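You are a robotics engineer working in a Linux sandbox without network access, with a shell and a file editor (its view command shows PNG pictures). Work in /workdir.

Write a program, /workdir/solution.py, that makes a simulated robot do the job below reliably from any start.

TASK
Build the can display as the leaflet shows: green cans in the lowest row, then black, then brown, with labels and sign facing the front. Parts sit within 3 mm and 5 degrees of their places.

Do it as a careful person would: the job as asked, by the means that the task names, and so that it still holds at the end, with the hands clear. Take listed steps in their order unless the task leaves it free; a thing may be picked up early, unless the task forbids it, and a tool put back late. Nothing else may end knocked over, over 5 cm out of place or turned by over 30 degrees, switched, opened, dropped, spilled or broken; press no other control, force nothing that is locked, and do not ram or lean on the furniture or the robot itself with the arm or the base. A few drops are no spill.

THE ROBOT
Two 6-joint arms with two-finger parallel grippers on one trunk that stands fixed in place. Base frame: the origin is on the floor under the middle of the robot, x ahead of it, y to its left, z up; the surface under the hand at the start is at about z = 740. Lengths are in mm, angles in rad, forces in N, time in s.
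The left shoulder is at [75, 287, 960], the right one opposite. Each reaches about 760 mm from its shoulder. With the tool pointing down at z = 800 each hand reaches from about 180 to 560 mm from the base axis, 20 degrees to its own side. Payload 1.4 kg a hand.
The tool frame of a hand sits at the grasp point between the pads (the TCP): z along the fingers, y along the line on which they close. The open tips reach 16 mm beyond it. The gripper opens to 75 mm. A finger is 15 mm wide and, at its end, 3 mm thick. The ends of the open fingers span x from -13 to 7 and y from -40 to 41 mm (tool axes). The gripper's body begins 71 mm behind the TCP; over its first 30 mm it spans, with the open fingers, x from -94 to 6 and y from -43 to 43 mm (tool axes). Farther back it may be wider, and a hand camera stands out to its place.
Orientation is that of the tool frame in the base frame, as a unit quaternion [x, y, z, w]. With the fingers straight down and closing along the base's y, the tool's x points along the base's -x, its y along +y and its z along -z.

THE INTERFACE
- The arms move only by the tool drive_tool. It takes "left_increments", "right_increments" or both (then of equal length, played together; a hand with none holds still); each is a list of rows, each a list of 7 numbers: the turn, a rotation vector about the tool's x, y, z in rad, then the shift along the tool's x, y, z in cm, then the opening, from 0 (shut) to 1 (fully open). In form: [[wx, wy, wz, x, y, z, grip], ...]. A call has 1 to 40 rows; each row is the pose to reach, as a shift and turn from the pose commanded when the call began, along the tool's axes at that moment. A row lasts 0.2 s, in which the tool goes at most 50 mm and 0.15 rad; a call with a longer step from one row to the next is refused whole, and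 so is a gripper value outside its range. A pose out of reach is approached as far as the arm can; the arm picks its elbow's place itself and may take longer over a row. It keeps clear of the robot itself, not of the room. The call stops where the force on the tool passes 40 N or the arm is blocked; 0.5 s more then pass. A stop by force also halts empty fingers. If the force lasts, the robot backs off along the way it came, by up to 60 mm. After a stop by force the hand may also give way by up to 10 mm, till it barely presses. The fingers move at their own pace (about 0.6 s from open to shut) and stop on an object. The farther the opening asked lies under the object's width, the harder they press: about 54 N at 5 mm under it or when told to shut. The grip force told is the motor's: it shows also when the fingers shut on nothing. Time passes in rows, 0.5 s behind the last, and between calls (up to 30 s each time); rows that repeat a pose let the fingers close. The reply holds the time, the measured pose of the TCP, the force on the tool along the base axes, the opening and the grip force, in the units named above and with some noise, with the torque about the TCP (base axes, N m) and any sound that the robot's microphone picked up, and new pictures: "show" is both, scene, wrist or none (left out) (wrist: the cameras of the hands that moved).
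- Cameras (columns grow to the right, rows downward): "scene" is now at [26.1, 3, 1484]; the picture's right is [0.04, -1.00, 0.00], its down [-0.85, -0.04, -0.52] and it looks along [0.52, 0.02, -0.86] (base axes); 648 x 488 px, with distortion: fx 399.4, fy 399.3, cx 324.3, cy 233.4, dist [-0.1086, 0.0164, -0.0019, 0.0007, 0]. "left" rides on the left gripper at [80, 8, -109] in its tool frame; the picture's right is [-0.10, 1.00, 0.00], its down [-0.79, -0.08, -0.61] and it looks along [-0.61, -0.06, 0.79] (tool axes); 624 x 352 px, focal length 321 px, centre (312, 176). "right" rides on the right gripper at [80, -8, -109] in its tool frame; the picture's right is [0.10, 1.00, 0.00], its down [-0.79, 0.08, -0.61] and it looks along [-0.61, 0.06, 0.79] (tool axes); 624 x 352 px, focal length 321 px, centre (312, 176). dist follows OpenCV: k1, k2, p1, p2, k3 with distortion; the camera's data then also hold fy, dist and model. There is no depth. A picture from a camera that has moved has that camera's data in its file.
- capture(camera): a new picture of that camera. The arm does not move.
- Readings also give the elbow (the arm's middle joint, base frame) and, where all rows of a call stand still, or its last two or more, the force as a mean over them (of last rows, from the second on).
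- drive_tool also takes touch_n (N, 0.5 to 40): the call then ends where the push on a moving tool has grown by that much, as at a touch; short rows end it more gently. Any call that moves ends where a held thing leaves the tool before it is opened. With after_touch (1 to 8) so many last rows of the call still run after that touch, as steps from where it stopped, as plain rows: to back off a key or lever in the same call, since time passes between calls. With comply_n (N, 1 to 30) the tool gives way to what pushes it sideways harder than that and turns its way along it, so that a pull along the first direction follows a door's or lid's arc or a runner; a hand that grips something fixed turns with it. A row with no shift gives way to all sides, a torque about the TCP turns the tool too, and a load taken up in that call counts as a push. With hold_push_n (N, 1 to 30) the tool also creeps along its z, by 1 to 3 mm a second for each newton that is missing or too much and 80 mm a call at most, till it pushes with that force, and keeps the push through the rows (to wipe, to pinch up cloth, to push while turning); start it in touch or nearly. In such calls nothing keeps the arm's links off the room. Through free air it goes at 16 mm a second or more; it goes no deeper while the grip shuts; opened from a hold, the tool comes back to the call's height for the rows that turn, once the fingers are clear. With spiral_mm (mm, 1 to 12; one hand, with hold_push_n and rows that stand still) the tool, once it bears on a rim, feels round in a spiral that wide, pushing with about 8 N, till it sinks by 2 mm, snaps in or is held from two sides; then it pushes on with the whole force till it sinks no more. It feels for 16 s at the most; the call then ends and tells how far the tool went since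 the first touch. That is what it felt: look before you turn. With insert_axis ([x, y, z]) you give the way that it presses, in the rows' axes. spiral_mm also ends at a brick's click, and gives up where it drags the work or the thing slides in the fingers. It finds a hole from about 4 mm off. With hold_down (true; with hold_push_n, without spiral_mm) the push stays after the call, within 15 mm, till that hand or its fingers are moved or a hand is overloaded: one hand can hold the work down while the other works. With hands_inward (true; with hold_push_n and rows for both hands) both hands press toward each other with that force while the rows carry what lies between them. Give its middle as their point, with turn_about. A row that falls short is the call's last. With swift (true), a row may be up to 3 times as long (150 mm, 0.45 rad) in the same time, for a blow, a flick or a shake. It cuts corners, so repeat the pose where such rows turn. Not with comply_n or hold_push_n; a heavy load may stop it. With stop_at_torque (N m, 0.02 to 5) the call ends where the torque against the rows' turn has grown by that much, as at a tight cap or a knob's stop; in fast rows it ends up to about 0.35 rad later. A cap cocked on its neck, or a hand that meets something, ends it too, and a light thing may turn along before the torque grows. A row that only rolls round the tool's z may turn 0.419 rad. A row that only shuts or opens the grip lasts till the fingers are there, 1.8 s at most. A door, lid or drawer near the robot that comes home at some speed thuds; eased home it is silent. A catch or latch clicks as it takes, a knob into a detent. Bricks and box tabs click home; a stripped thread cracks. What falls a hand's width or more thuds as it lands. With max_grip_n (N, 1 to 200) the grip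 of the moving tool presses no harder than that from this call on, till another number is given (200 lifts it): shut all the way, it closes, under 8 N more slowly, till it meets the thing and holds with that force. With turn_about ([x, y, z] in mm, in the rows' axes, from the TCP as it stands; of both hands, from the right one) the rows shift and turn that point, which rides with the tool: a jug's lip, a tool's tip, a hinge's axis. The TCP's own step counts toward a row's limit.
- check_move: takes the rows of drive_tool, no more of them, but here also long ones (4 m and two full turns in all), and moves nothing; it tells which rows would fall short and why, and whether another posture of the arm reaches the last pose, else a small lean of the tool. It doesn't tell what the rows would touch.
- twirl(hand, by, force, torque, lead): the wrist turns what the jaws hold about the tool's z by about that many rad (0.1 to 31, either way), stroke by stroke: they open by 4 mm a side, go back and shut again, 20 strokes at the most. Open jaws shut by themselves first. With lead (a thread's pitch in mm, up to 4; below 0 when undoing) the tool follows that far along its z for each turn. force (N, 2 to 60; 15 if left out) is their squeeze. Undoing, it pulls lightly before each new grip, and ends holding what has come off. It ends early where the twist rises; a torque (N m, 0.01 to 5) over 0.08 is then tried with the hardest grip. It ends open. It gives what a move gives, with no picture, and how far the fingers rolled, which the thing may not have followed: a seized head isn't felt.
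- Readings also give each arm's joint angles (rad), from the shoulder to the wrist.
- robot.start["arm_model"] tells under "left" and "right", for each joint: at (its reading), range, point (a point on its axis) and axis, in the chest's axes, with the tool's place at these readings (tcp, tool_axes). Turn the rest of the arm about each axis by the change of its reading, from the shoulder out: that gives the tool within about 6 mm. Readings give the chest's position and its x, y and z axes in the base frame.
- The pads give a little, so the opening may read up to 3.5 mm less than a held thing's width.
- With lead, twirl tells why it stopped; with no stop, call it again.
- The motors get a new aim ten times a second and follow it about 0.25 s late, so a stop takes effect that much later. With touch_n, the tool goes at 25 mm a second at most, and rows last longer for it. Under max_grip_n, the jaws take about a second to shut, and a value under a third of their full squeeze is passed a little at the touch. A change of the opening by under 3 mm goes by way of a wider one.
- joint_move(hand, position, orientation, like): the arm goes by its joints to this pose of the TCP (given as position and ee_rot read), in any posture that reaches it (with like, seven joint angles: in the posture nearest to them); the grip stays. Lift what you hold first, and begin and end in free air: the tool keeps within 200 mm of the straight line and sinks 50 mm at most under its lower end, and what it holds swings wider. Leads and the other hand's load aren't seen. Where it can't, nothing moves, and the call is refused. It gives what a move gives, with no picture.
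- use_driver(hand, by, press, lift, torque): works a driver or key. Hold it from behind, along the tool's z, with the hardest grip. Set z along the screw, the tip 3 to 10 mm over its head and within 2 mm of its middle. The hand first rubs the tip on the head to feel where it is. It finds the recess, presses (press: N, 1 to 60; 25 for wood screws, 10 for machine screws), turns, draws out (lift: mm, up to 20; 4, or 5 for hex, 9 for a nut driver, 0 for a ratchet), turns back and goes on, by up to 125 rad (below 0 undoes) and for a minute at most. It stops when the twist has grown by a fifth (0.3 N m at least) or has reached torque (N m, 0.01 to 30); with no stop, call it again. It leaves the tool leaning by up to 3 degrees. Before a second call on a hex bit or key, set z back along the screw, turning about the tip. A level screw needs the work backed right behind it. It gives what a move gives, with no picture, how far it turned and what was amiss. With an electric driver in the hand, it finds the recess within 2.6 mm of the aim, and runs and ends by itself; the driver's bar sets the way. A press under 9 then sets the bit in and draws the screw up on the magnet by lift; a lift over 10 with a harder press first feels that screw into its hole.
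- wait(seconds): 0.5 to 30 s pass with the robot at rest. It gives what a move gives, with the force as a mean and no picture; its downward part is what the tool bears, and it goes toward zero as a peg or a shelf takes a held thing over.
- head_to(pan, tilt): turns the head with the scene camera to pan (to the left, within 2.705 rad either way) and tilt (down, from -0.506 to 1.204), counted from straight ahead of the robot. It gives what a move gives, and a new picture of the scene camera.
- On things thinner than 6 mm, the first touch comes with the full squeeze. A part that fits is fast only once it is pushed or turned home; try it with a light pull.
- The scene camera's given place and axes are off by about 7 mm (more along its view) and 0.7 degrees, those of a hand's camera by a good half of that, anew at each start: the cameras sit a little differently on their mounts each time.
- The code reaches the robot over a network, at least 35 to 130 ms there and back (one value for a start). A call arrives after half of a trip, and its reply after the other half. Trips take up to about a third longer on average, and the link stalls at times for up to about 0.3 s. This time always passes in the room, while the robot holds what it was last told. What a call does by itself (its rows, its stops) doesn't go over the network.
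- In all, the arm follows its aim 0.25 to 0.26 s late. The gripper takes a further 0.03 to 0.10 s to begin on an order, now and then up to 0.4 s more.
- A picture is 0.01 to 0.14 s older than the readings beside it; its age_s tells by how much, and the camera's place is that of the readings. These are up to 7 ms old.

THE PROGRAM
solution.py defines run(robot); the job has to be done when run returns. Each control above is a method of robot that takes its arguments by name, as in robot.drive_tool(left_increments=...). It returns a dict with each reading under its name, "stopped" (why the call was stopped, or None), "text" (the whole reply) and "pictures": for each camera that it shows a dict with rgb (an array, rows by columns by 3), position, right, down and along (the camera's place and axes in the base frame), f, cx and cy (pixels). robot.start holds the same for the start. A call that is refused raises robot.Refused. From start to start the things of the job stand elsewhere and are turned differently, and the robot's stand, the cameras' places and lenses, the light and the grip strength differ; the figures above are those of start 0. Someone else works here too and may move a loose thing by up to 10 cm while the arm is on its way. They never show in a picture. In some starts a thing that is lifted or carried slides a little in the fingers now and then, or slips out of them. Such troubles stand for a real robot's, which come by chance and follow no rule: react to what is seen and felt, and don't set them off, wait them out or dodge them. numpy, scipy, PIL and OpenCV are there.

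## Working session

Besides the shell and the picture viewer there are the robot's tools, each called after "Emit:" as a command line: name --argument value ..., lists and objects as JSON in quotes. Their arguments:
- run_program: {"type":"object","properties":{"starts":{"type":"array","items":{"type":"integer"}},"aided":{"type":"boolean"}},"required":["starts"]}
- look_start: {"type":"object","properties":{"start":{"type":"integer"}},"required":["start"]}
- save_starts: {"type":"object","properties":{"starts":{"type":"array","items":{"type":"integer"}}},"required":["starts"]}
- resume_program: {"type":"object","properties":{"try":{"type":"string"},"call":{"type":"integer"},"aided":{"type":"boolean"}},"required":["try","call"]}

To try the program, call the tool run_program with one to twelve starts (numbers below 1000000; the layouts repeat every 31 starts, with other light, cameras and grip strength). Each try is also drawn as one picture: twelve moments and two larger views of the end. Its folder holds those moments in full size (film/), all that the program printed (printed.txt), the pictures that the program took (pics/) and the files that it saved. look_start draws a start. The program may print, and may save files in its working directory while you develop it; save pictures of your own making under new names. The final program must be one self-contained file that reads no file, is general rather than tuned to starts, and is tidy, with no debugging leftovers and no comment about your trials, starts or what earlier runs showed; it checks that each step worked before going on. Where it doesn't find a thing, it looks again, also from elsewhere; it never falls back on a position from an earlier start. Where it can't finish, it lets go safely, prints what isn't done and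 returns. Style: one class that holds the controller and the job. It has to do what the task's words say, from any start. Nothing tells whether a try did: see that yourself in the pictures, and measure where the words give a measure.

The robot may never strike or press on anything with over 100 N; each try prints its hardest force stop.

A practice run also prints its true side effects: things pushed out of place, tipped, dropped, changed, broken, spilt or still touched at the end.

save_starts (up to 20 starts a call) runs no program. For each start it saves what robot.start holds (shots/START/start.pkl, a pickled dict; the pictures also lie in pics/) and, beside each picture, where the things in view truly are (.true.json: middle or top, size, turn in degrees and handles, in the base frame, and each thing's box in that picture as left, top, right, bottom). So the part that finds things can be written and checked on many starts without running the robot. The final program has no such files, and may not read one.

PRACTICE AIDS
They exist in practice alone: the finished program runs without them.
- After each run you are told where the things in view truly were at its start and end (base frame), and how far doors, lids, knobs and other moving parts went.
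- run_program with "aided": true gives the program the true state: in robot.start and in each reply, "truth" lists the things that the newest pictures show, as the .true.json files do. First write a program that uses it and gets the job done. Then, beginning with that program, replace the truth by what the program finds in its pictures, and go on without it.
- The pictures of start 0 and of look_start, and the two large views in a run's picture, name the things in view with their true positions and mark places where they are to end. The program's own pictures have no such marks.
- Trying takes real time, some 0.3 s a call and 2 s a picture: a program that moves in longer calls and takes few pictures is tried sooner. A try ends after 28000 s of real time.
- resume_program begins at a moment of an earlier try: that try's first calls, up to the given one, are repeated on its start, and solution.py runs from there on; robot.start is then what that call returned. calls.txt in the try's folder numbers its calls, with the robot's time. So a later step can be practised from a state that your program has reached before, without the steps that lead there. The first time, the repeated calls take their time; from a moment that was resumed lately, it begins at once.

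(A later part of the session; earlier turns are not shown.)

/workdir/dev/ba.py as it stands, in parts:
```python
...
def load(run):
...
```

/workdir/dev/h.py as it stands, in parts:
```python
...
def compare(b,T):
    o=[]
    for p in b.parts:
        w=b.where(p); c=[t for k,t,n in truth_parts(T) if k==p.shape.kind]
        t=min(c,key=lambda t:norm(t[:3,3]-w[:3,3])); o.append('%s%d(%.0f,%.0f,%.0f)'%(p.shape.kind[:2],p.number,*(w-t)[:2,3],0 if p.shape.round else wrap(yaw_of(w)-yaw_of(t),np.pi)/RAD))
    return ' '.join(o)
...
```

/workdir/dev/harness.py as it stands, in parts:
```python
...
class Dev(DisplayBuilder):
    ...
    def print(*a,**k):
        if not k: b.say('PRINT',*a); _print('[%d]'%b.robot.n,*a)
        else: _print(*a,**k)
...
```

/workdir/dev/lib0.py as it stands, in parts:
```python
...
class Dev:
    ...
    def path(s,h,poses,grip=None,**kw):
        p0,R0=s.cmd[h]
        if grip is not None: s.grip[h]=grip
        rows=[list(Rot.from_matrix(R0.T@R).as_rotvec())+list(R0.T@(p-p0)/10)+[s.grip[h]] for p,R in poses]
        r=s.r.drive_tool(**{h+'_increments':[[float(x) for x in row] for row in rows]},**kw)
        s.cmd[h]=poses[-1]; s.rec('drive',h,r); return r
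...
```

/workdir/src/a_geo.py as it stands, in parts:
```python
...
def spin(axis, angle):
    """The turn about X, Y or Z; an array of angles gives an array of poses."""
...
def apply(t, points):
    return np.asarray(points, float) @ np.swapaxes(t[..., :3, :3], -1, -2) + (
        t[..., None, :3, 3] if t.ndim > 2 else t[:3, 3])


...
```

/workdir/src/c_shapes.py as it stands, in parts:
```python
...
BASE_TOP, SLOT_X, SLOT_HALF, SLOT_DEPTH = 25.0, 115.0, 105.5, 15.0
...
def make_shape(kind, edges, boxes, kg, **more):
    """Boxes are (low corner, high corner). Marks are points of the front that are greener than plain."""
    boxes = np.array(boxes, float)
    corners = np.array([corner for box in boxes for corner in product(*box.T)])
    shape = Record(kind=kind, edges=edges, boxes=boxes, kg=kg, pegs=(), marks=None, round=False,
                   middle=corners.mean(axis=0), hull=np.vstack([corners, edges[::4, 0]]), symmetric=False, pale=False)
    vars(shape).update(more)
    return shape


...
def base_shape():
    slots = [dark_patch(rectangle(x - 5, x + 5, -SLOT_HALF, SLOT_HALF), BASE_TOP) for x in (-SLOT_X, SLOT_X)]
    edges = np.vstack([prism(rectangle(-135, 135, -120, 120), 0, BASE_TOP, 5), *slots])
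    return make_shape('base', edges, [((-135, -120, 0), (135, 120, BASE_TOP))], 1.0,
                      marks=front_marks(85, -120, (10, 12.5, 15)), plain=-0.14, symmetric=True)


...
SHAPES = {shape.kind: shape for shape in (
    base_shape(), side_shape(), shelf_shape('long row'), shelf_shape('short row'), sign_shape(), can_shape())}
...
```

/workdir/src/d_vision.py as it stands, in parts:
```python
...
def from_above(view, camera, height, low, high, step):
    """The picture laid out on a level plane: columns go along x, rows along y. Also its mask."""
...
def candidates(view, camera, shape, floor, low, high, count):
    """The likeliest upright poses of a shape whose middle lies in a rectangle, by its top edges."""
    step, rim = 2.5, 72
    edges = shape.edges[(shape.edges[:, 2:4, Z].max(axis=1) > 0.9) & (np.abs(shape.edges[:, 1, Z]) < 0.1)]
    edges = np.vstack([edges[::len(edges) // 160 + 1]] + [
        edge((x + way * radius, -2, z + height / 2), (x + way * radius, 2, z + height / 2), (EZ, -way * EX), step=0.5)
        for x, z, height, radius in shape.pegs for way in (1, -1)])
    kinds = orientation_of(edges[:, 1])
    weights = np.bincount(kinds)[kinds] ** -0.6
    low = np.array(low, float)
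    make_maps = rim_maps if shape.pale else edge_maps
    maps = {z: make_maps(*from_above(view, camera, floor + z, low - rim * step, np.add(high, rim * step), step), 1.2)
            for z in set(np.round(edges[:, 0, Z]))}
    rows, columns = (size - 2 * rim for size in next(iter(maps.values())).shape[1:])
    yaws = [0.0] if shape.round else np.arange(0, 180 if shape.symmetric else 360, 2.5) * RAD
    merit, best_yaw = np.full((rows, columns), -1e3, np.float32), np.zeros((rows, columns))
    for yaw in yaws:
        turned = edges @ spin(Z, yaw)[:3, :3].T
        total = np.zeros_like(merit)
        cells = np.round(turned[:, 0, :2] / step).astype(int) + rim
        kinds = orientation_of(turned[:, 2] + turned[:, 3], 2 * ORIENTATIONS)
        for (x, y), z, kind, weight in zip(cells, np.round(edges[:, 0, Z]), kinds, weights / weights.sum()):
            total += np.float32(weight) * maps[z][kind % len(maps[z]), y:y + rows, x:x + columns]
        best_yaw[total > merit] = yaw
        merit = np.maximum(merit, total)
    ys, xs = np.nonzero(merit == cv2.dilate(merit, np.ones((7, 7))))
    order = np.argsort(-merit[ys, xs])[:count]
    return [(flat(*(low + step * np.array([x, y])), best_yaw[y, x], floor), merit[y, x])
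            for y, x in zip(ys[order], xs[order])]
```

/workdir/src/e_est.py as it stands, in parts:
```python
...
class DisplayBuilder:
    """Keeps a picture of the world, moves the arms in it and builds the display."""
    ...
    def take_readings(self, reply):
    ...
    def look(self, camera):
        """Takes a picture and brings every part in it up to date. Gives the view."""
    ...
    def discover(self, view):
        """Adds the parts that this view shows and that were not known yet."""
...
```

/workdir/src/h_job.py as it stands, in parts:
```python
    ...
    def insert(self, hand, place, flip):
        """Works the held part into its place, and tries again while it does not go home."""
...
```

```bash
cd /workdir && cat src/h_job.py src/z_run.py dev/harness.py dev/mk.sh dev/h.py dev/mo.py dev/sub.py
```

```text
    # ---- finding the parts

    def survey(self):
        """Finds the room and all parts, and which way they face. This also calibrates both arms."""
        for hand in self.hands:
            self.park(hand)
        for pan, tilt in ((0.0, 1.02), (-0.35, 1.0), (0.35, 1.0), (0.0, 1.02)):
            self.turn_head(pan, tilt)
            view = self.look(self.head)
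            self.discover(view)
            if pan == 0 and len(self.of_kind('base', 'side')) == 3:
                break
        else:
            raise RuntimeError('the base and its two sides were not found')
        self.map_room(view)
        self.base, = self.of_kind('base')
        self.look(self.head)
        for hand, kinds in ((self.right, ('base',)), (self.right, ('side', 'sign')), (self.right, ('can',)),
                            (self.left, ('long row', 'short row')), (self.left, ('base',))):
            for _ in range(5):
                found = self.of_kind(*kinds)
                points = self.points_of(found) if found else np.array([(450.0, 330 * hand.side, TABLE)])
                wanting = sum(STOCK[kind] for kind in kinds) - len(found)
                self.park(self.other(hand))
                view = self.peek(hand, points + self.random.normal(0, 90 * bool(wanting), 3) * (1, 1, 0), count=1 if wanting else 2)
                if not wanting:
                    break
                self.discover(view or self.look(self.head))
        for part in self.of_kind('base', 'sign'):
            self.find_front(part)

    def turn_head(self, pan, tilt):
        self.take_readings(self.robot.head_to(pan=pan, tilt=tilt))
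        self.loosen(self.head, spread(1.0, 0.2))

    def map_room(self, view):
        """Notes the table's edges, the wall, the leaflet, the other goods and the panels' rest."""
        room, camera = self.room, self.where(view)
        room.parent, room.pose = Record(parent=None, pose=view.pose, slot=view.slot), inverse(camera)
        room.front, room.left, leaflet = find_room(view, camera)
        goods = min([self.where(can)[Y, 3] for can in self.of_kind('can')], default=-470.0)
        room.solids = solids_of([((-400, room.left + 10, 0), (1200, 1200, 2000)),
                                 ((150, -1000, 0), (900, goods - 46, TABLE + 28)),
                                 ((150, -1000, 0), (900, goods - 85, TABLE + 110))], shift())
        if leaflet is not None:
            room.solids += solids_of([((0, -LEAFLET_HALF, 0), (160, LEAFLET_HALF, LEAFLET_HEIGHT))], leaflet)
        panels = self.of_kind('side', 'sign')
        middle = min((self.where(side) for side in self.of_kind('side')), key=lambda t: t[Y, 3])
        room.rest = solids_of([((-90, -60, 0), (90, 60, 20))], flat(*middle[:2, 3], yaw_of(middle)))
        for panel in panels:
            panel.home = self.where(panel)
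            self.loosen(panel, spread((15, 1, 0), (0, 0, 0.5)))

    def points_of(self, parts):
        return np.vstack([apply(self.where(part), part.shape.hull[::3]) for part in parts])

    def find_front(self, part):
        """Looks at a part from one side and the other till its print has told which way it faces."""
        for attempt in range(6):
            if part.front > SURE_OF_FRONT:
                return
            t = self.where(part) @ spin(Z, np.pi * (attempt % 2))
            hand = self.hands[(attempt // 2 + int(t[Y, 3] - 200 * t[Y, Y] < 0)) % 2]
            self.park(self.other(hand))
            if part.shape.round:
                self.peek(hand, self.points_of([part]), unit(self.where(part)[:3, 3] - hand.arm.root) * (-1, -1, 0))
            else:
                self.peek(hand, apply(t, part.shape.marks), -t[:3, Y])

    def refind(self, view, part, reach):
        """Looks for a part that is not where it was, within so many mm. Tells whether it was found."""
        near = self.where(part)[:2, 3]
        floor = REST_FLOOR if part.shape.pale else TABLE
        for fit in self.search(view, part.shape, floor, np.maximum(near - reach, (150, -650)), np.minimum(near + reach, (820, 650)), 1, part):
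            if fit.share > 0.58:
                if part.shape.round or part.shape.symmetric:
                    period = 1e-6 if part.shape.round else np.pi
                    gap = yaw_of(self.where(part)) - yaw_of(fit.place)
                    turn = spin(Z, gap - wrap(gap, period))
                    fit.place, part.label, part.front = fit.place @ turn, 0 * part.label, 0.3 * part.front * part.shape.symmetric
                self.put(part, None, fit.place, self.standing_doubt(part.shape, 5, 3))
                part.lost = False
                fit = self.fit_part(view, part)
                if fit and fit.good:
                    self.take_fit(view, part, fit)
                    self.read_print(view, part)
                return True
        return False

    def check_room(self):
        """Looks from the head for loose parts that someone has moved."""
        view = self.look(self.head)
        for number in view.missed:
            if self.parts[number].parent is None:
                self.refind(view, self.parts[number], 130)
        return view

    def locate(self, part):
        """Makes sure where a part is, looking from one place after another and ever farther round."""
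        for attempt in range(6):
            if attempt % 3:
                hand = min(self.hands, key=lambda hand: abs(hand.arm.root[Y] - self.where(part)[Y, 3]))
                view = self.peek(hand, self.points_of([part]))
            else:
                for hand in self.hands:
                    self.park(hand)
                view = self.look(self.head)
            if view and (part.number in view.seen or self.refind(view, part, 130 if attempt < 3 else 700)):
                return
        part.lost = True
        raise RuntimeError(f'a {part.shape.kind} is not to be found')

    # ---- handling one part

    def reach_for(self, hand, part, grasp):
        """Brings the open fingers round a part, guided by the hand's camera, and shuts them on it."""
        grasps, planned = GRASPS[part.shape.kind], self.where(part)
        tool = grasps.tools[grasp]
        self.park(self.other(hand))
        self.set_grip(hand, grasps.openings[grasp])
        self.travel(hand, backed(planned @ tool))
        for far in (HOVER, 24.0) if part.shape.kind == 'base' else (HOVER, HOVER):
            if part.number not in self.look(hand).seen and part.number not in self.check_room().seen:
                self.locate(part)
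                raise RuntimeError(f'a {part.shape.kind} was not where it had been')
            moved = offset(planned @ tool, self.where(part) @ tool)
            if norm(moved[:3]) > 30 or norm(moved[3:]) > 12 * RAD:
                raise RuntimeError(f'a {part.shape.kind} was not as it had been')
            above = backed(self.where(part) @ tool, far)
            if part.shape.kind != 'base' and norm(offset(self.where(hand), above)[:3]) < 5:
                break
            self.glide(hand, [above])
            self.settle(hand, above, 1.5)
        tool = self.where(part) @ tool
        self.glide(hand, [backed(tool, 18)], 12)
        self.glide(hand, [tool], 6, free=False)
        self.drive(hand, [hand.aim] * 3, [0.0] * 3)
        hand.width = hand.opening
        if not -5 < hand.opening - grasps.widths[grasp] < 3.5:
            self.set_grip(hand, grasps.openings[grasp])
            self.glide(hand, [backed(self.where(hand))], 12)
            self.loosen(part, self.standing_doubt(part.shape, 5, 4))
            raise RuntimeError(f'the fingers shut to {hand.width:.0f} mm, not on the {part.shape.kind}')

    def pick(self, hand, part, grasp):
        self.reach_for(hand, part, grasp)
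        tool, meant = self.relation(part, hand)[0], GRASPS[part.shape.kind].tools[grasp]
        across = unit(tool[:3, Y] * (1, 1, 0)) if part.shape.round else meant[:3, Y]
        centring = (meant - tool)[:3, 3] @ across * EY, np.cross(tool[:3, Y], across) @ tool[:3, :3]
        self.put(part, hand, inverse(tool @ nudge(np.concatenate(centring))), spread(0.6, 0.7))
        hand.held, part.label = part, 0.3 * part.label
        self.glide(hand, [shift(z=22) @ self.where(hand)])
        self.watch(hand)

    def watch(self, hand, *cameras):
        """Checks that a part is still in the fingers and sees how it sits there."""
        part = hand.held
        if hand.opening < hand.width - 3:
            self.attach(part, None)
            hand.held, part.lost = None, True
            raise RuntimeError(f'a {part.shape.kind} slipped out of the fingers')
        for mm, degrees in ((1.5, 2.0), (7.0, 10.0)):
            slip = adjoint(inverse(part.pose)) * spread((mm, 0.1, mm), (degrees / 10, degrees, degrees / 10))
            self.covariance[np.ix_(part.slot, part.slot)] += slip @ slip.T
            if [camera for camera in (hand, *cameras) if part.number in self.look(camera).seen]:
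                break

    def let_go(self, hand):
        """Opens the fingers, draws the hand back and sees how the part stands."""
        part = hand.held
        self.attach(part, None)
        hand.held = None
        self.set_grip(hand, min(hand.width + (13 if part.shape.round else 22), FULL_OPENING))
        self.glide(hand, [backed(self.where(hand))], 12)
        self.loosen(part, spread(2.0, 2.0))
        return self.look(hand)

    def set_down(self, hand, spot):
        part = hand.held
        self.travel(hand, shift(z=22) @ spot @ inverse(part.pose))
        self.watch(hand)
        self.glide(hand, [shift(z=z) @ spot @ inverse(part.pose) for z in (6, -2)], 5, free=False)
        self.let_go(hand)
        stands = flat(*self.where(part)[:2, 3], yaw_of(self.where(part)), spot[Z, 3])
        self.pin(None, part, stands, spread((FREE, FREE, 0.3), (0.3, 0.3, FREE)))

    def shunt(self, part, spot):
        """Takes a part to another spot on the table."""
        cost, hand, grasp, _ = self.plan(part, [spot], for_good=False)
        if np.isinf(cost):
            raise RuntimeError(f'a {part.shape.kind} cannot be moved aside')
        self.pick(hand, part, grasp)
        self.set_down(hand, spot)

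    def miss(self, part, place):
        """How far a part is off its place: the worst of its corners in mm, and its turn in degrees."""
        t = inverse(place.pose) @ self.relation(self.base, part)[0]
        if place.kind.endswith('row') and t[X, X] < 0:
            t = t @ spin(Z, np.pi)
        turn = norm(offset(shift(), t)[3:]) / RAD
        if part.shape.round:
            t = t @ spin(Z, -yaw_of(t))
        return norm(apply(t, part.shape.hull) - part.shape.hull).max(), turn

    def insert(self, hand, place, flip):
        """Works the held part into its place, and tries again while it does not go home."""
        part = hand.held

        def tools(poses):
            return [self.where(self.base) @ place.pose @ t @ flip @ inverse(part.pose) for t in poses]

        for attempt in range(5):
            way = way_in(place.kind, 3.0 + attempt % 2)
            way[:-1] = [shift(*self.random.normal(0, 0.5 * attempt, 2)) @ t for t in way[:-1]]
            if attempt == 0:
                self.travel(hand, *tools([shift(z=16) @ way[0]]))
                self.watch(hand, self.head)
            self.glide(hand, tools(way[:1]), 6)
            self.watch(hand)
            self.settle(hand, *tools(way[:1]), 1.0)
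            self.glide(hand, tools(way[1:]), 2.5, free=False)
            self.loosen(self.base, spread((0.3, 0.3, 0), (0, 0, 0.1)))
            self.watch(hand, self.head)
            if self.miss(part, place)[0] < 3.5:
                return
            self.glide(hand, [shift(z=way[0][Z, 3] + 8) @ self.where(hand)], 5)
            self.watch(hand, self.head)
        raise RuntimeError(f'the {place.name} did not go in')

    # ---- the job

    def drag(self, hand, grasp, way):
        """Slides the pinched base along a way. What the soft arm falls behind is asked for on top."""
        tool = self.relation(self.base, hand)[0]
        poses = np.array([self.where(self.base), *way])
        steps = np.array([(*(b - a)[:2, 3], wrap(yaw_of(b) - yaw_of(a)) * BASE_GYRATION) for a, b in zip(poses, poses[1:])])
        rub = -BASE_DRAG * unit(steps)
        forces, tools = rub * (1, 1, 0), poses[1:] @ tool
        moments = rub * EZ * BASE_GYRATION + np.cross(poses[1:, :3, 3] - tools[:, :3, 3], forces) * EZ
        path, behind = self.joints_for(hand, tools)[0], np.zeros(6)
        for first in [*range(0, len(way), 4), len(way) - 1]:
            rows = slice(first, first + 4)
            self.drive(hand, self.aims_for(hand, path[rows], np.c_[forces, moments][rows]) + behind)
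            behind = np.clip(behind + 0.7 * (path[rows][-1] - self.true_joints(hand)), -0.2, 0.2)
            if norm(self.where(hand)[:3, 3] - tools[rows][-1, :3, 3]) > 45 or abs(hand.opening - hand.width) > 5:
                break
        t = self.where(hand) @ inverse(tool)
        self.put(self.base, None, flat(*t[:2, 3], yaw_of(t)), self.standing_doubt(self.base.shape, 8, 3))
        self.set_grip(hand, GRASPS['base'].openings[grasp])
        self.glide(hand, [shift(z=HOVER) @ self.where(hand)], 12)
        self.look(hand)

    def set_base(self):
        """One step towards a base that stands near and faces the robot. Tells whether it does."""
        if self.base.number not in self.check_room().seen:
            self.locate(self.base)
        ways = self.base_ways()
        if not ways:
            raise RuntimeError('there is no room for the base')
        miss = offset(ways[0][-1], self.where(self.base))
        if norm(miss[:3]) < 22 and abs(miss[5]) < 4 * RAD:
            return True
        zones = [[solid for t in way[::-2] for solid in solids_of(self.base.shape.boxes, t)] for way in ways]
        for i in np.argsort([len(self.in_zone(zone)) + len(way) / 25 for way, zone in zip(ways, zones)]):
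            moves = self.plan_clearing(zones[i])
            if moves is None:
                continue
            for part, spot in moves:
                self.shunt(part, spot)
            hand, grasp, count = self.plan_stroke(ways[i])
            if count:
                self.reach_for(hand, self.base, grasp)
                self.drag(hand, grasp, ways[i][:count])
                return False
        raise RuntimeError('the base cannot be turned')

    def fill(self, place):
        """One step towards a filled place. Tells whether it is filled."""
        self.check_room()
        for part in self.of_kind(place.kind):
            if part.lost:
                self.locate(part)
        parts = [part for part in self.loose(place.kind) if place.colour is None or self.colour_of(part) == place.colour]
        if not parts:
            raise RuntimeError(f'no part is left for the {place.name}')
        goal = self.where(self.base) @ place.pose
        goals = [goal, goal @ spin(Z, np.pi)] if place.kind.endswith('row') else [goal]
        parts.sort(key=lambda part: norm(self.where(part)[:3, 3] - goal[:3, 3]))
        if place.kind == 'side' or self.miss(parts[0], place)[0] < 35:
            parts = parts[:1]
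        for part in parts if place.colour else ():
            self.find_front(part)
        plans = [(*self.plan(part, goals, for_good=True), part) for part in parts]
        cost, hand, grasp, end, part = min(plans, key=lambda plan: plan[0])
        if cost > GOOD_PLAN:
            spots = [(*self.find_spot(other, self.display_zone(), goals), other) for other in parts]
            detour, spot, other = min(spots, key=lambda entry: entry[0])
            if detour < 2 * cost - GOOD_PLAN:
                self.shunt(other, spot)
                return False
        if np.isinf(cost):
            self.make_way(parts)
            return False
        self.pick(hand, part, grasp)
        self.insert(hand, place, inverse(goal) @ end)
        return self.accept(part, place, hand, self.let_go(hand))

    def display_zone(self):
        return solids_of([((-160, -200, 0), (160, 140, 200))], self.where(self.base))

    def make_way(self, parts):
        """Moves aside what keeps the hand from one of these parts."""
        for part in parts:
            zone = self.zone_for(part)
            for other in self.in_zone(zone) if zone else ():
                spot = None if other is part else self.find_spot(other, zone + self.display_zone())[1]
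                if spot is not None:
                    return self.shunt(other, spot)
        raise RuntimeError(f'no {parts[0].shape.kind} is within reach')

    def accept(self, part, place, hand, view):
        """Takes a part to be in its place if the cameras show that it is."""
        for attempt in range(3):
            off, turn = self.miss(part, place)
            if view and part.number in view.seen and off < 2.8 and turn < 4:
                if place.colour and self.colour_of(part) != place.colour:
                    return False
                place.part, part.place = part, place
                self.attach(part, self.base)
                quarter = round(yaw_of(inverse(place.pose) @ part.pose) / np.pi) * np.pi
                play = spread((0.6, 0.6, 0.4), (0.4, 0.4, FREE if part.shape.round else 0.3))
                self.pin(self.base, part, place.pose @ spin(Z, quarter), play)
                return True
            self.loosen(part, spread(1.5, 2.0) * (1 + attempt))
            view = self.peek(hand, self.points_of([part])) if attempt < 2 else None
        return False

    def free_hands(self):
        """Sets down what a hand still holds, where it can be taken again."""
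        for hand in self.hands:
            part = hand.held
            if part is None:
                continue
            if part.shape.pale:
                spots = [self.where(self.room) @ part.home]
            else:
                spots = self.free_spots(part, self.display_zone())
                spots = spots[self.joints_for(hand, spots @ inverse(part.pose))[1] > 0.1]
                spots = spots[self.clearance(hand, self.joints_for(hand, shift(z=22) @ spots[:300] @ inverse(part.pose))[0],
                                             self.obstacles()).argsort()[::-1][:1]]
            self.set_down(hand, spots[0])

    def persist(self, step, *arguments):
        """Repeats a step of the job till it tells that it is done."""
        for _ in range(ATTEMPTS):
            try:
                self.free_hands()
                if step(*arguments):
                    return
            except RuntimeError as setback:
                print('Setback:', setback)
        raise RuntimeError('too many attempts')

    def build(self):
        self.survey()
        self.persist(self.set_base)
        for place in self.places:
            self.persist(self.fill, place)
        for hand in self.hands:
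            self.park(hand)


def run(robot):
    DisplayBuilder(robot).build()


# ======== dev harness
import zlib, pickle, time, traceback, os
np.set_printoptions(precision=1,suppress=True,linewidth=200)
NAMES={'display base':'base','stepped side':'side','three-well shelf':'long row','two-well shelf':'short row','header sign':'sign'}
class Proxy:
    def __init__(s,r,n=0): s.r=r; s.start=r.start; s.Refused=r.Refused; s.n=n; s.t=0; s.truth={}; s.last=None
    def __getattr__(s,k):
        f=getattr(s.r,k)
        def g(**a):
            r=f(**a); s.n+=1; s.t=r.get('t',s.t); s.last=r
            if r.get('truth'): s.truth=r['truth']
            return r
        return g
def tparts(T):
    return [(NAMES.get(t['name'],'can'),t) for t in T if t['name'] in NAMES or 'slim' in t['name']]
def nm(p): return '%s%d'%(p.shape.kind[:4],p.number)
class Dev(DisplayBuilder):
    lv=0; fits=[]
    def say(s,*a): print('[%d %.0fs]'%(s.robot.n,s.robot.t),*a,file=s.logf,flush=True)
    def snap(s):
        d={k:v for k,v in vars(s).items() if k not in('robot','logf','fits')}; pickle.dump(d,open('snap_%d.pkl'%s.robot.n,'wb'))
    def fit_part(s,v,p):
        f=super().fit_part(v,p)
        if f: s.fits.append((p,f))
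        return f
    def look(s,c):
        s.fits=[]; d=pickle.dumps({k:v for k,v in vars(s).items() if k not in('robot','logf','fits')}); v=super().look(c)
        p=dict(s.robot.last['pictures'][c.name]); p['rgb']=cv2.imencode('.png',p['rgb'])[1]; pickle.dump((zlib.compress(d,1),c.name,p,s.robot.truth),open('look_%d.pkl'%s.robot.n,'wb'))
        L={p.number:(p,f) for p,f in s.fits}
        held=[h.held for h in s.hands if h.held is not None]
        s.say('  look',c.name,len(v.seen),'seen;',*['%s%s%.2f/%.2f/%.0f'%(nm(p),':' if f.good else '*',f.share,f.lead,f.surprise) for p,f in L.values() if not f.good or p in held])
        vars(v).pop('solids',None); im=np.clip(v.image*np.where(v.mask,1,.6)[...,None],0,255).astype(np.uint8)[:,:,::-1]; k=1.5
        im=cv2.resize(im,None,fx=k,fy=k,interpolation=cv2.INTER_CUBIC); C=s.where(v)
        for p in s.parts:
            if p.lost: continue
            t=s.where(p); e=s.visible_edges(v,C,p.shape,t,p); col=(0,255,0) if p.number in v.seen else (0,0,255) if p.number in v.missed else (255,0,255)
            for u in project(v,apply(inverse(C)@t,e[:,0])): cv2.circle(im,tuple(np.round(((u+.5)*k-.5)*16).astype(int)),11,col,-1,cv2.LINE_AA,4)
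        im=im[::-1,::-1].copy() if v.parent is not None else im; cv2.putText(im,str(s.robot.n),(5,25),0,.8,(0,255,255),2)
        cv2.imwrite('v%04d.jpg'%s.robot.n,im,[1,88]); return v
    def truth_of(s,p):
        c=[t for k,t in tparts(s.robot.truth) if k==p.shape.kind]
        if not c: return None
        w=apply(s.where(p),p.shape.boxes.reshape(-1,3)); w=(w.min(0)+w.max(0))/2; t=min(c,key=lambda t:norm(w-t['centre']))
        return t if norm(w-t['centre'])<60 else None
    def tell(s,p):
        t=s.truth_of(p); w=s.where(p)
        return '%s est %s yaw %.1f tilt %.1f'%(nm(p),w[:3,3],yaw_of(w)/RAD,tilt_of(w)/RAD)+('' if t is None else ' TRUE %s %s %s z%s'%(t['centre'],t['yaw'],t['tilt'],t['foot_top_z']))
    def persist(s,step,*a):
        s.snap(); s.say('STEP',a[0].name if a else step.__name__); super().persist(step,*a)
    def free_hands(s):
        s.snap(); super().free_hands()
    def reach_for(s,h,p,g):
        G=GRASPS[p.shape.kind]; s.say(' reach',h.name,s.tell(p),'grasp',g,G.tools[g][:3,3],'tilt %.0f'%(180-tilt_of(G.tools[g])/RAD))
        super().reach_for(h,p,g); v=offset(G.tools[g],s.relation(p,h)[0]); s.say('  shut %.1f off'%h.opening,v[:3],v[3:]/RAD)
    def settle(s,h,t,w):
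        n=s.robot.n; a=offset(s.where(h),t); super().settle(h,t,w); v=offset(s.where(h),t); s.say('  settle',s.robot.n-n,'%.1f'%norm(a[:3]),v[:3],v[3:]/RAD)
    def miss(s,p,pl):
        m=super().miss(p,pl)
        if m[0]<35:
            t=inverse(pl.pose)@s.relation(s.base,p)[0]; v=offset(shift(),t@spin(Z,np.pi*(t[0,0]<0))); s.say('  miss %s %.1f %.1f'%(nm(p),*m),v[:3],v[3:]/RAD,s.tell(p).partition('TRUE')[2])
        return m
    def let_go(s,h):
        p=h.held; v=super().let_go(h); s.say(' let go',s.tell(p)); return v
    def shunt(s,p,spot): s.say(' shunt',nm(p),spot[:2,3],'%.0f'%(yaw_of(spot)/RAD)); super().shunt(p,spot)
    def insert(s,h,pl,f): s.snap(); s.say(' insert',pl.name); super().insert(h,pl,f)
    def drag(s,h,g,way):
        s.snap(); s.say(' drag',len(way),way[-1][:2,3],'%.0f'%(yaw_of(way[-1])/RAD)); super().drag(h,g,way); s.say(' dragged',s.tell(s.base))
    def survey(s):
        super().survey(); s.say('surveyed',len(s.parts),'room %.0f %.0f'%(s.room.front,s.room.left),*['%s:%.2f'%(nm(p),p.front) for p in s.parts if p.front],*[s.colour_of(p) for p in s.of_kind('can')])
_print=print
def start_dev(robot,snap=None):
    global print
    if snap:
        b=Dev.__new__(Dev); vars(b).update(pickle.load(open('/workdir/runs/%s/snap_%d.pkl'%snap,'rb'))); b.robot=Proxy(robot,snap[1])
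        for p in b.parts: p.shape=SHAPES[p.shape.kind]
        for old,new in zip(b.places,make_places()): old.pose=new.pose
    else: b=Dev(Proxy(robot))
    b.logf=open('log.txt','w')
    def print(*a,**k):
        if not k: b.say('PRINT',*a); _print('[%d]'%b.robot.n,*a)
        else: _print(*a,**k)
    return b
def run(robot):
    b=start_dev(robot,globals().get('SNAP'))
    try: main(b)
    except Exception: b.say(traceback.format_exc()); _print(traceback.format_exc()[-600:])
    b.snap(); _print('calls',b.robot.n,'t',b.robot.t,'placed',sum(p.part is not None for p in b.places))
#!/bin/bash
# usage: mk.sh 'python code defining main(b) [and SNAP]'
cd /workdir; { cat src/*.py dev/harness.py; echo "$1"; } > solution.py; python3 -m py_compile solution.py
import glob,pickle,sys,time,cv2,numpy as np
exec(''.join(open(f).read() for f in sorted(glob.glob('/workdir/src/*.py'))))
np.set_printoptions(precision=2,suppress=True,linewidth=200)
NAMES={'display base':'base','stepped side':'side','three-well shelf':'long row','two-well shelf':'short row','header sign':'sign'}
def truth_parts(T):
    return [(NAMES.get(t['name'],'can'),flat(*t['centre'][:2],t['yaw']*RAD,t['foot_top_z'][0]),t['name']) for t in T if t['name'] in NAMES or 'slim' in t['name']]
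def compare(b,T):
    o=[]
    for p in b.parts:
        w=b.where(p); c=[t for k,t,n in truth_parts(T) if k==p.shape.kind]
        t=min(c,key=lambda t:norm(t[:3,3]-w[:3,3])); o.append('%s%d(%.0f,%.0f,%.0f)'%(p.shape.kind[:2],p.number,*(w-t)[:2,3],0 if p.shape.round else wrap(yaw_of(w)-yaw_of(t),np.pi)/RAD))
    return ' '.join(o)
def draw(b,v,s=1.5,parts=None):
    im=cv2.resize(np.clip(v.image*np.where(v.mask,1,.6)[...,None],0,255).astype(np.uint8)[:,:,::-1],None,fx=s,fy=s,interpolation=cv2.INTER_CUBIC); C=b.where(v); vars(v).pop('solids',None)
    for p in b.parts if parts is None else parts:
        if p.lost: continue
        t=b.where(p); e=b.visible_edges(v,C,p.shape,t,p); col=(0,255,0) if p.number in getattr(v,'seen',[]) else (0,0,255) if p.number in getattr(v,'missed',[]) else (255,0,255)
        for u in project(v,apply(inverse(C)@t,e[:,0])): cv2.circle(im,tuple(np.round(((u+.5)*s-.5)*16).astype(int)),11,col,-1,cv2.LINE_AA,4)
    return im[::-1,::-1].copy() if v.parent is not None else im
def montage(ims,cols,out='/workdir/dev/a.png'):
    H=max(i.shape[0] for i in ims);W=max(i.shape[1] for i in ims); ims=[cv2.copyMakeBorder(i,0,H-i.shape[0],0,W-i.shape[1],0) for i in ims]
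    while len(ims)%cols: ims.append(ims[0]*0)
    cv2.imwrite(out,np.vstack([np.hstack(ims[i:i+cols]) for i in range(0,len(ims),cols)]))
import sys,glob,cv2,numpy as np
# mo.py run cols scale n1 n2 ... (a-b ranges)
d='/workdir/runs/'+sys.argv[1]; cols=int(sys.argv[2]); k=float(sys.argv[3]); F={int(f[-8:-4]):f for f in glob.glob(d+'/v*.jpg')}; sel=[]
for a in sys.argv[4:]:
    lo,hi=(a.split('-')*2)[:2] if '-' not in a else a.split('-'); sel+=[F[n] for n in sorted(F) if int(lo)<=n<=int(hi)]
ims=[]
for f in sel:
    im=cv2.imread(f)
    if im.shape[0]>600: n=im[:32,:90].copy(); im=im[130:658,60:996].copy(); im[:32,:90]=n
    ims.append(cv2.resize(im,None,fx=k,fy=k,interpolation=cv2.INTER_AREA))
while len(ims)%cols: ims.append(ims[0]*0)
cv2.imwrite('/workdir/dev/a.png',np.vstack([np.hstack(ims[i:i+cols]) for i in range(0,len(ims),cols)]))
def sub(f,a,b,n=1):
    f='/workdir/src/'+f if '/' not in f else f
    s=open(f).read(); assert s.count(a)>=1,(f,a); assert n==0 or s.count(a)==n,(f,a,s.count(a)); open(f,'w').write(s.replace(a,b))
```

```bash
cd /workdir && for s in 10 11 13 14; do echo == $s; cut -c1-220 runs/013_start$s/log.txt; done
```

```text
== 10
[4 6s]   look scene 0 seen;
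[5 6s]   look scene 15 seen;
[7 20s]   look right 8 seen;
[9 23s]   look right 9 seen;
[11 26s]   look right 11 seen;
[13 29s]   look right 10 seen;
[15 33s]   look right 7 seen;
[17 37s]   look right 11 seen;
[20 42s]   look left 7 seen;
[22 46s]   look left 4 seen;
[24 49s]   look left 6 seen; can13*0.42/1.00/1
[26 52s]   look left 5 seen;
[26 52s] surveyed 15 room 216 512 base0:0.64 sign6:0.48 can7:0.56 can8:0.14 can9:0.06 can10:0.74 can11:0.28 can12:0.68 can13:0.61 can14:1.01 green black green brown green brown black black
== 11
[4 6s]   look scene 0 seen;
[5 6s]   look scene 15 seen;
[7 22s]   look right 6 seen;
[9 24s]   look right 6 seen;
[11 28s]   look right 7 seen;
[13 30s]   look right 7 seen;
[15 33s]   look right 11 seen;
[17 38s]   look right 8 seen;
[20 46s]   look left 4 seen;
[22 48s]   look left 4 seen;
[24 52s]   look left 6 seen;
[26 55s]   look left 11 seen;
[28 58s]   look left 12 seen;
[28 58s] surveyed 15 room 208 515 base0:0.26 sign6:0.48 can7:0.43 can8:0.51 can9:0.28 can10:0.29 can11:0.74 can12:0.49 can13:0.80 can14:0.27 black green brown brown green black black green
== 13
[4 7s]   look scene 0 seen;
[5 7s]   look scene 13 seen; base0*0.45/1.00/1
[7 22s]   look right 5 seen; base0*0.38/1.00/2
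[9 25s]   look right 4 seen; base0*0.39/1.00/2
[11 29s]   look right 8 seen; base0*0.00/1.00/0
[13 32s]   look right 6 seen; base0*0.15/1.00/4
[15 36s]   look right 4 seen;
[17 39s]   look right 5 seen; can12*0.44/1.00/1 can13*0.28/1.00/1
[19 41s]   look right 8 seen;
[21 44s]   look right 9 seen;
[24 50s]   look left 7 seen; can10*0.46/1.00/3
[26 53s]   look left 4 seen;
[28 57s]   look left 6 seen; base0*0.39/0.01/20
[30 60s]   look left 7 seen; base0*0.25/1.00/3
[32 62s]   look left 8 seen; base0*0.35/1.00/2 can14*0.39/1.00/1
[35 70s]   look right 4 seen; base0*0.19/1.00/7 long2*0.32/1.00/1
[38 78s]   look left 7 seen; base0*0.31/1.00/2 can9*0.38/1.00/0
[41 86s]   look right 4 seen; base0*0.19/1.00/7 long2*0.42/1.00/0
[41 86s] surveyed 15 room 213 452 base0:0.05 sign6:0.42 can7:0.51 can8:0.70 can9:0.58 can10:0.95 can11:0.43 can12:0.23 can13:0.92 can14:0.11 black green black brown brown green black green
== 14
[4 6s]   look scene 0 seen;
[5 6s]   look scene 15 seen;
[7 21s]   look right 5 seen;
[9 24s]   look right 6 seen;
[11 27s]   look right 11 seen;
[13 30s]   look right 9 seen;
[15 32s]   look right 13 seen;
[17 36s]   look right 11 seen; side5*0.44/1.00/0
[20 43s]   look left 4 seen;
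[22 46s]   look left 4 seen;
[24 51s]   look left 6 seen;
[26 54s]   look left 6 seen;
[26 54s] surveyed 15 room 300 558 base0:1.45 sign6:0.45 can7:0.26 can8:1.06 can9:1.13 can10:1.07 can11:0.96 can12:1.05 can13:1.02 can14:1.03 black green brown green green black brown black
```

View /workdir/start0/pics/000_scene.png

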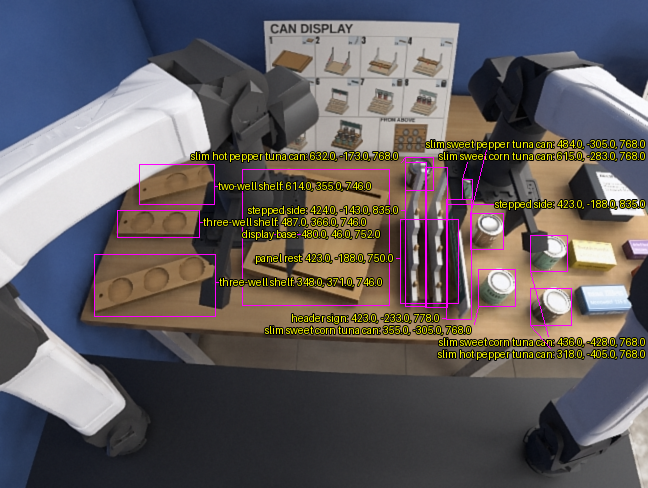

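```bash
cd /workdir && python3 dev/mo.py 013_start13 2 0.9 5 7 28 30 && ls runs/013_start13 | head -80 && cat runs/013_start13/printed.txt | head
```

```text
calls.txt
film
film.png
log.txt
look_11.pkl
look_13.pkl
look_15.pkl
look_17.pkl
look_19.pkl
look_21.pkl
look_24.pkl
look_26.pkl
look_28.pkl
look_30.pkl
look_32.pkl
look_35.pkl
look_38.pkl
look_4.pkl
look_41.pkl
look_5.pkl
look_7.pkl
look_9.pkl
pics
printed.txt
snap_41.pkl
solution.py
v0004.jpg
v0005.jpg
v0007.jpg
v0009.jpg
v0011.jpg
v0013.jpg
v0015.jpg
v0017.jpg
v0019.jpg
v0021.jpg
v0024.jpg
v0026.jpg
v0028.jpg
v0030.jpg
v0032.jpg
v0035.jpg
v0038.jpg
v0041.jpg
calls 41 t 86.0 placed 0
```

View /workdir/dev/a.png

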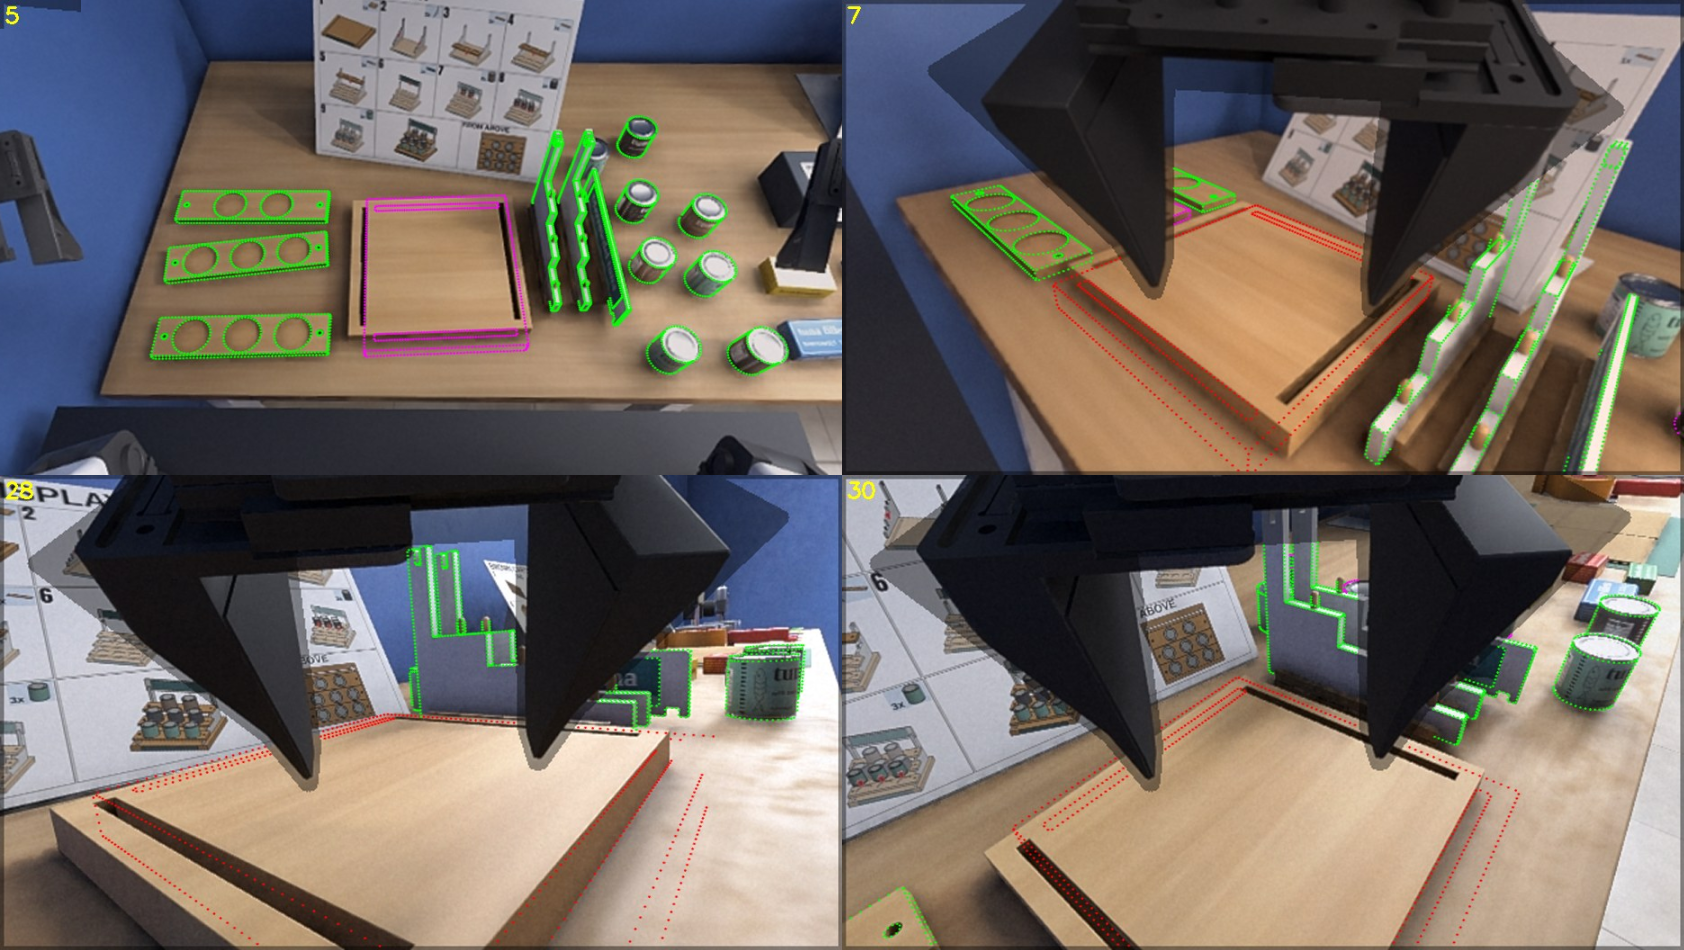

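```bash
cd /workdir && cat dev/r1.py; ls runs/011_start0 runs/011_start0/pics | head -40; cat runs/011_start0/calls.txt | head; ls shots/0 shots/0/pics
```

```text
exec(open('/workdir/dev/h.py').read())
class Fake:
    def capture(s,camera): return s.r
ALL=pickle.load(open('dev/layouts.pkl','rb')); ims=[]
for run in sys.argv[1:]:
    L=pickle.load(open(f'runs/{run}/log.pkl','rb')); R=Fake(); R.start=L[0]['r']; b=DisplayBuilder(R); T=ALL[int(run.split('start')[1])%31]
    of=b.fit_part; FL=[]
    def fp(v,p):
        f=of(v,p)
        if f: FL.append('%s%d:%s%.2f/%.2f/%.0f'%(p.shape.kind[:2],p.number,'' if f.good else '*',f.share,f.lead,f.surprise))
        return f
    b.fit_part=fp
    for e in L[1:]:
        if not e['r'].get('pictures'): 
            b.take_readings(e['r'])
            continue
        for h in b.hands:
            h.command=pose(*e['cmd'][h.name]); h.aim=solve_arm(h.arm,shift(*-h.arm.root)@h.command)[0]
        R.r=e['r']; t0=time.time(); cam={'scene':b.head,'left':b.left,'right':b.right}[e['h']]; FL.clear()
        v=b.look(cam); t1=time.time()
        if len(b.parts)<15: b.discover(v); print(run,len(b.parts),'%.1fs'%(time.time()-t1),[round(p.share,2).item() for p in b.parts],'\n',compare(b,T))
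        if len(sys.argv)==2: print(e['h'],'%.2fs'%(t1-t0),*FL); ims.append(draw(b,v,1))
        elif e['kind']=='head': ims.append(draw(b,v,.9))
    print('END',compare(b,T))
    for h in b.hands: print(b.errors(h)[0]*[1,1,1,57,57,57],b.errors(h)[1]*1e3,b.errors(h)[5]*[1,1,1,57,57,57])
montage(ims[:12],3 if len(sys.argv)==2 else 3)
runs/011_start0:
calls.txt
film
film.png
log.pkl
pics
printed.txt
solution.py

runs/011_start0/pics:
000_left.json
000_left.png
000_right.json
000_right.png
000_scene.json
000_scene.png
003_scene.json
003_scene.png
005_left.json
005_left.png
007_left.json
007_left.png
009_left.json
009_left.png
011_left.json
011_left.png
015_right.json
015_right.png
017_right.json
017_right.png
019_right.json
019_right.png
021_right.json
021_right.png
022_scene.json
022_scene.png
1 1.6 s joint_move
2 2.9 s joint_move
3 4.0 s head_to
4 5.6 s joint_move
5 5.7 s capture
6 5.8 s capture
7 6.9 s joint_move
8 7.1 s capture
9 8.2 s joint_move
10 8.3 s capture
shots/0:
pics
start.pkl

shots/0/pics:
000_left.json
000_left.png
000_left.true.json
000_right.json
000_right.png
000_right.true.json
000_scene.json
000_scene.png
000_scene.true.json
```

```bash
cd /workdir && cat > dev/disc.py <<'EOF'
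exec(open('/workdir/dev/h.py').read())
import zlib,os
ALL=pickle.load(open('dev/layouts.pkl','rb'))
class Fake:
    def capture(s,camera): return s.r
def load_look(f):
    z,cam,p,T=pickle.load(open(f,'rb')); b=DisplayBuilder.__new__(DisplayBuilder); vars(b).update(pickle.loads(zlib.decompress(z)))
    for q in b.parts: q.shape=SHAPES[q.shape.kind]
    p['rgb']=cv2.imdecode(p['rgb'],1); b.robot=Fake(); b.robot.r={'pictures':{cam:p}}
    return b,{'scene':b.head,'left':b.left,'right':b.right}[cam],T
def firsts():
    for run in sorted(glob.glob('runs/011_*')):
        L=pickle.load(open(f'{run}/log.pkl','rb')); R=Fake(); R.start=L[0]['r']; b=DisplayBuilder(R)
        for e in L[1:]:
            if 'left_joint angles' in e['r']: b.take_readings(e['r'])
            if e['kind']=='head': R.r=e['r']; break
        yield run,b
    for run in sorted(glob.glob('runs/01[2-4]_*')):
        f=min(glob.glob(run+'/look_*.pkl'),key=lambda f:int(f.split('_')[-1][:-4])); yield run,load_look(f)[0]
if __name__=='__main__':
  for run,b in firsts():
    T=ALL[int(run.split('start')[1])%31]; t0=time.time(); v=b.look(b.head); b.discover(v)
    print(run[5:],len(b.parts),'%.1fs'%(time.time()-t0),' '.join('%.2f'%p.share for p in b.parts)); print('   ',compare(b,T))
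EOF
cat > /tmp/e.py <<'EOF'
import sys; sys.path.insert(0,'/workdir/dev'); from sub import sub
sub('c_shapes.py',"pegs=(), marks=None, round=False,","pegs=(), slits=(), marks=None, round=False,")
sub('c_shapes.py',"plain=-0.14, symmetric=True)","plain=-0.14, symmetric=True,\n                      slits=[(x, y, BASE_TOP) for x in (-SLOT_X, SLOT_X) for y in range(-90, 91, 20)])")
sub('d_vision.py',"""    yaws = [0.0] if shape.round""","""    shade = np.log(from_above(view, camera, floor + BASE_TOP, low - rim * step, np.add(high, rim * step), step)[0][..., 0] + 20)
    shade = np.minimum(cv2.morphologyEx(shade, cv2.MORPH_BLACKHAT, np.ones((7, 7))), 0.7) / 70
    yaws = [0.0] if shape.round""")
sub('d_vision.py',"""        best_yaw[total > merit] = yaw""","""        for x, y, _ in np.round(apply(spin(Z, yaw), np.reshape(shape.slits, (-1, 3))) / step).astype(int) + rim:
            total += shade[y:y + rows, x:x + columns]
        best_yaw[total > merit] = yaw""")
EOF
python3 /tmp/e.py && python3 dev/disc.py
```

```text
011_start0 15 6.6s 0.87 0.89 0.86 0.77 0.72 0.68 0.74 0.90 0.78 0.72 0.64 0.74 0.63 0.56 0.52
    ba0(-3,-12,-1) lo1(-1,-10,-1) lo2(-1,-12,-0) sh3(-2,-14,-0) si4(-3,-13,-0) si5(-3,-12,-0) si6(-5,-13,-0) ca7(-5,-15,0) ca8(-4,-16,0) ca9(-2,-16,0) ca10(-4,-14,0) ca11(-4,-16,0) ca12(-3,-14,0) ca13(-5,-15,0) ca14(-2,-13,0)
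011_start12 15 6.0s 0.87 0.87 0.87 0.71 0.79 0.74 0.80 0.90 0.83 0.79 0.80 0.73 0.71 0.71 0.66
    ba0(-5,6,-0) lo1(-5,6,-0) lo2(-4,7,-0) sh3(-4,7,0) si4(-3,5,0) si5(-4,5,0) si6(-4,4,0) ca7(-3,4,0) ca8(-3,4,0) ca9(-3,5,0) ca10(-3,5,0) ca11(-2,4,0) ca12(-4,4,0) ca13(-3,4,0) ca14(-5,6,0)
011_start17 15 5.7s 0.90 0.90 0.70 0.68 0.72 0.74 0.65 0.87 0.80 0.72 0.77 0.81 0.67 0.72 0.73
    ba0(-0,7,1) lo1(-1,5,0) lo2(-4,6,0) sh3(-3,7,0) si4(1,6,-0) si5(1,7,-0) si6(1,5,-1) ca7(3,5,0) ca8(2,5,0) ca9(3,5,0) ca10(1,6,0) ca11(4,5,0) ca12(1,7,0) ca13(4,5,0) ca14(3,7,0)
011_start19 14 7.1s 0.86 0.87 0.82 0.78 0.72 0.66 0.64 0.88 0.81 0.72 0.67 0.69 0.67 0.59
    ba0(4,-4,-1) lo1(6,-3,-0) lo2(5,-6,-1) sh3(6,-4,-1) si4(3,-5,-0) si5(3,-5,-0) si6(3,-6,-0) ca7(2,-5,0) ca8(2,-5,0) ca9(2,-6,0) ca10(3,-5,0) ca11(2,-7,0) ca12(2,-7,0) ca13(2,-7,0)
011_start2 15 7.7s 0.91 0.70 0.71 0.78 0.66 0.66 0.67 0.88 0.79 0.78 0.78 0.71 0.71 0.73 0.47
    ba0(-4,-4,0) lo1(-6,-5,0) lo2(-6,-5,0) sh3(-7,-5,1) si4(-2,-4,0) si5(-2,-4,0) si6(-2,-5,0) ca7(-0,-8,0) ca8(-2,-6,0) ca9(-0,-6,0) ca10(2,-6,0) ca11(-0,-7,0) ca12(1,-5,0) ca13(2,-6,0) ca14(4,-9,0)
011_start21 15 8.3s 0.92 0.86 0.70 0.69 0.77 0.83 0.85 0.84 0.84 0.77 0.77 0.70 0.82 0.71 0.72
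    ba0(4,1,-0) lo1(4,3,-0) lo2(5,1,-1) sh3(6,-1,-1) si4(2,1,-1) si5(2,1,-1) si6(2,1,-1) ca7(1,2,0) ca8(0,-1,0) ca9(0,0,0) ca10(2,-1,0) ca11(3,2,0) ca12(2,-1,0) ca13(1,1,0) ca14(3,-0,0)
011_start24 15 7.4s 0.90 0.88 0.87 0.85 0.70 0.73 0.67 0.87 0.81 0.79 0.72 0.82 0.76 0.78 0.73
    ba0(-6,-10,1) lo1(-10,-9,1) lo2(-11,-11,1) sh3(-11,-8,1) si4(-2,-11,1) si5(-2,-11,1) si6(-0,-12,1) ca7(3,-15,0) ca8(3,-12,0) ca9(0,-12,0) ca10(0,-14,0) ca11(2,-10,0) ca12(3,-11,0) ca13(-2,-6,0) ca14(3,-8,0)
011_start28 15 7.4s 0.87 0.90 0.77 0.81 0.67 0.76 0.70 0.78 0.74 0.76 0.62 0.76 0.72 0.54 0.62
    ba0(-0,4,-0) lo1(-1,5,-1) lo2(0,5,-1) sh3(1,3,-0) si4(-2,3,-0) si5(-2,3,-0) si6(-3,3,-0) ca7(-3,3,0) ca8(-2,1,0) ca9(-2,4,0) ca10(-2,2,0) ca11(-2,3,0) ca12(-3,1,0) ca13(-1,3,0) ca14(-2,1,0)
011_start3 15 8.5s 0.92 0.71 0.72 0.78 0.77 0.67 0.79 0.90 0.77 0.74 0.79 0.75 0.73 0.65 0.55
    ba0(5,4,0) lo1(7,3,-0) lo2(7,5,-1) sh3(6,2,-0) si4(4,4,-1) si5(4,4,-0) si6(3,4,-1) ca7(3,4,0) ca8(3,4,0) ca9(3,5,0) ca10(4,2,0) ca11(4,3,0) ca12(2,2,0) ca13(4,4,0) ca14(5,3,0)
011_start5 15 8.1s 0.88 0.68 0.69 0.73 0.74 0.71 0.87 0.83 0.78 0.68 0.78 0.80 0.68 0.61 0.69
    ba0(0,3,0) lo1(-2,0,0) lo2(-2,2,1) sh3(-2,3,0) si4(1,2,-0) si5(1,2,-0) si6(2,2,0) ca7(5,2,0) ca8(5,4,0) ca9(5,2,0) ca10(3,2,0) ca11(4,2,0) ca12(5,3,0) ca13(4,3,0) ca14(1,5,0)
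011_start8 15 8.4s 0.86 0.65 0.69 0.72 0.75 0.68 0.57 0.86 0.82 0.86 0.79 0.69 0.69 0.64 0.41
    ba0(3,6,1) lo1(-1,4,1) lo2(-1,6,0) sh3(1,8,1) si4(5,5,0) si5(5,5,1) si6(7,3,2) ca7(7,3,0) ca8(9,3,0) ca9(8,3,0) ca10(9,6,0) ca11(8,2,0) ca12(10,4,0) ca13(9,5,0) ca14(8,5,0)
011_start9 15 6.4s 0.88 0.84 0.79 0.75 0.75 0.72 0.82 0.82 0.81 0.76 0.62 0.76 0.69 0.65 0.74
    ba0(-4,9,1) lo1(-7,5,1) lo2(-7,8,1) sh3(-6,11,1) si4(-1,9,0) si5(-1,9,0) si6(-1,9,0) ca7(2,8,0) ca8(1,7,0) ca9(2,7,0) ca10(3,8,0) ca11(3,10,0) ca12(3,12,0) ca13(1,11,0) ca14(3,10,0)Traceback (most recent call last):
  File "/workdir/dev/disc.py", line 21, in <module>
    for run,b in firsts():
                 ~~~~~~^^
  File "/workdir/dev/disc.py", line 19, in firsts
    f=min(glob.glob(run+'/look_*.pkl'),key=lambda f:int(f.split('_')[-1][:-4])); yield run,load_look(f)[0]
ValueError: min() iterable argument is empty
```

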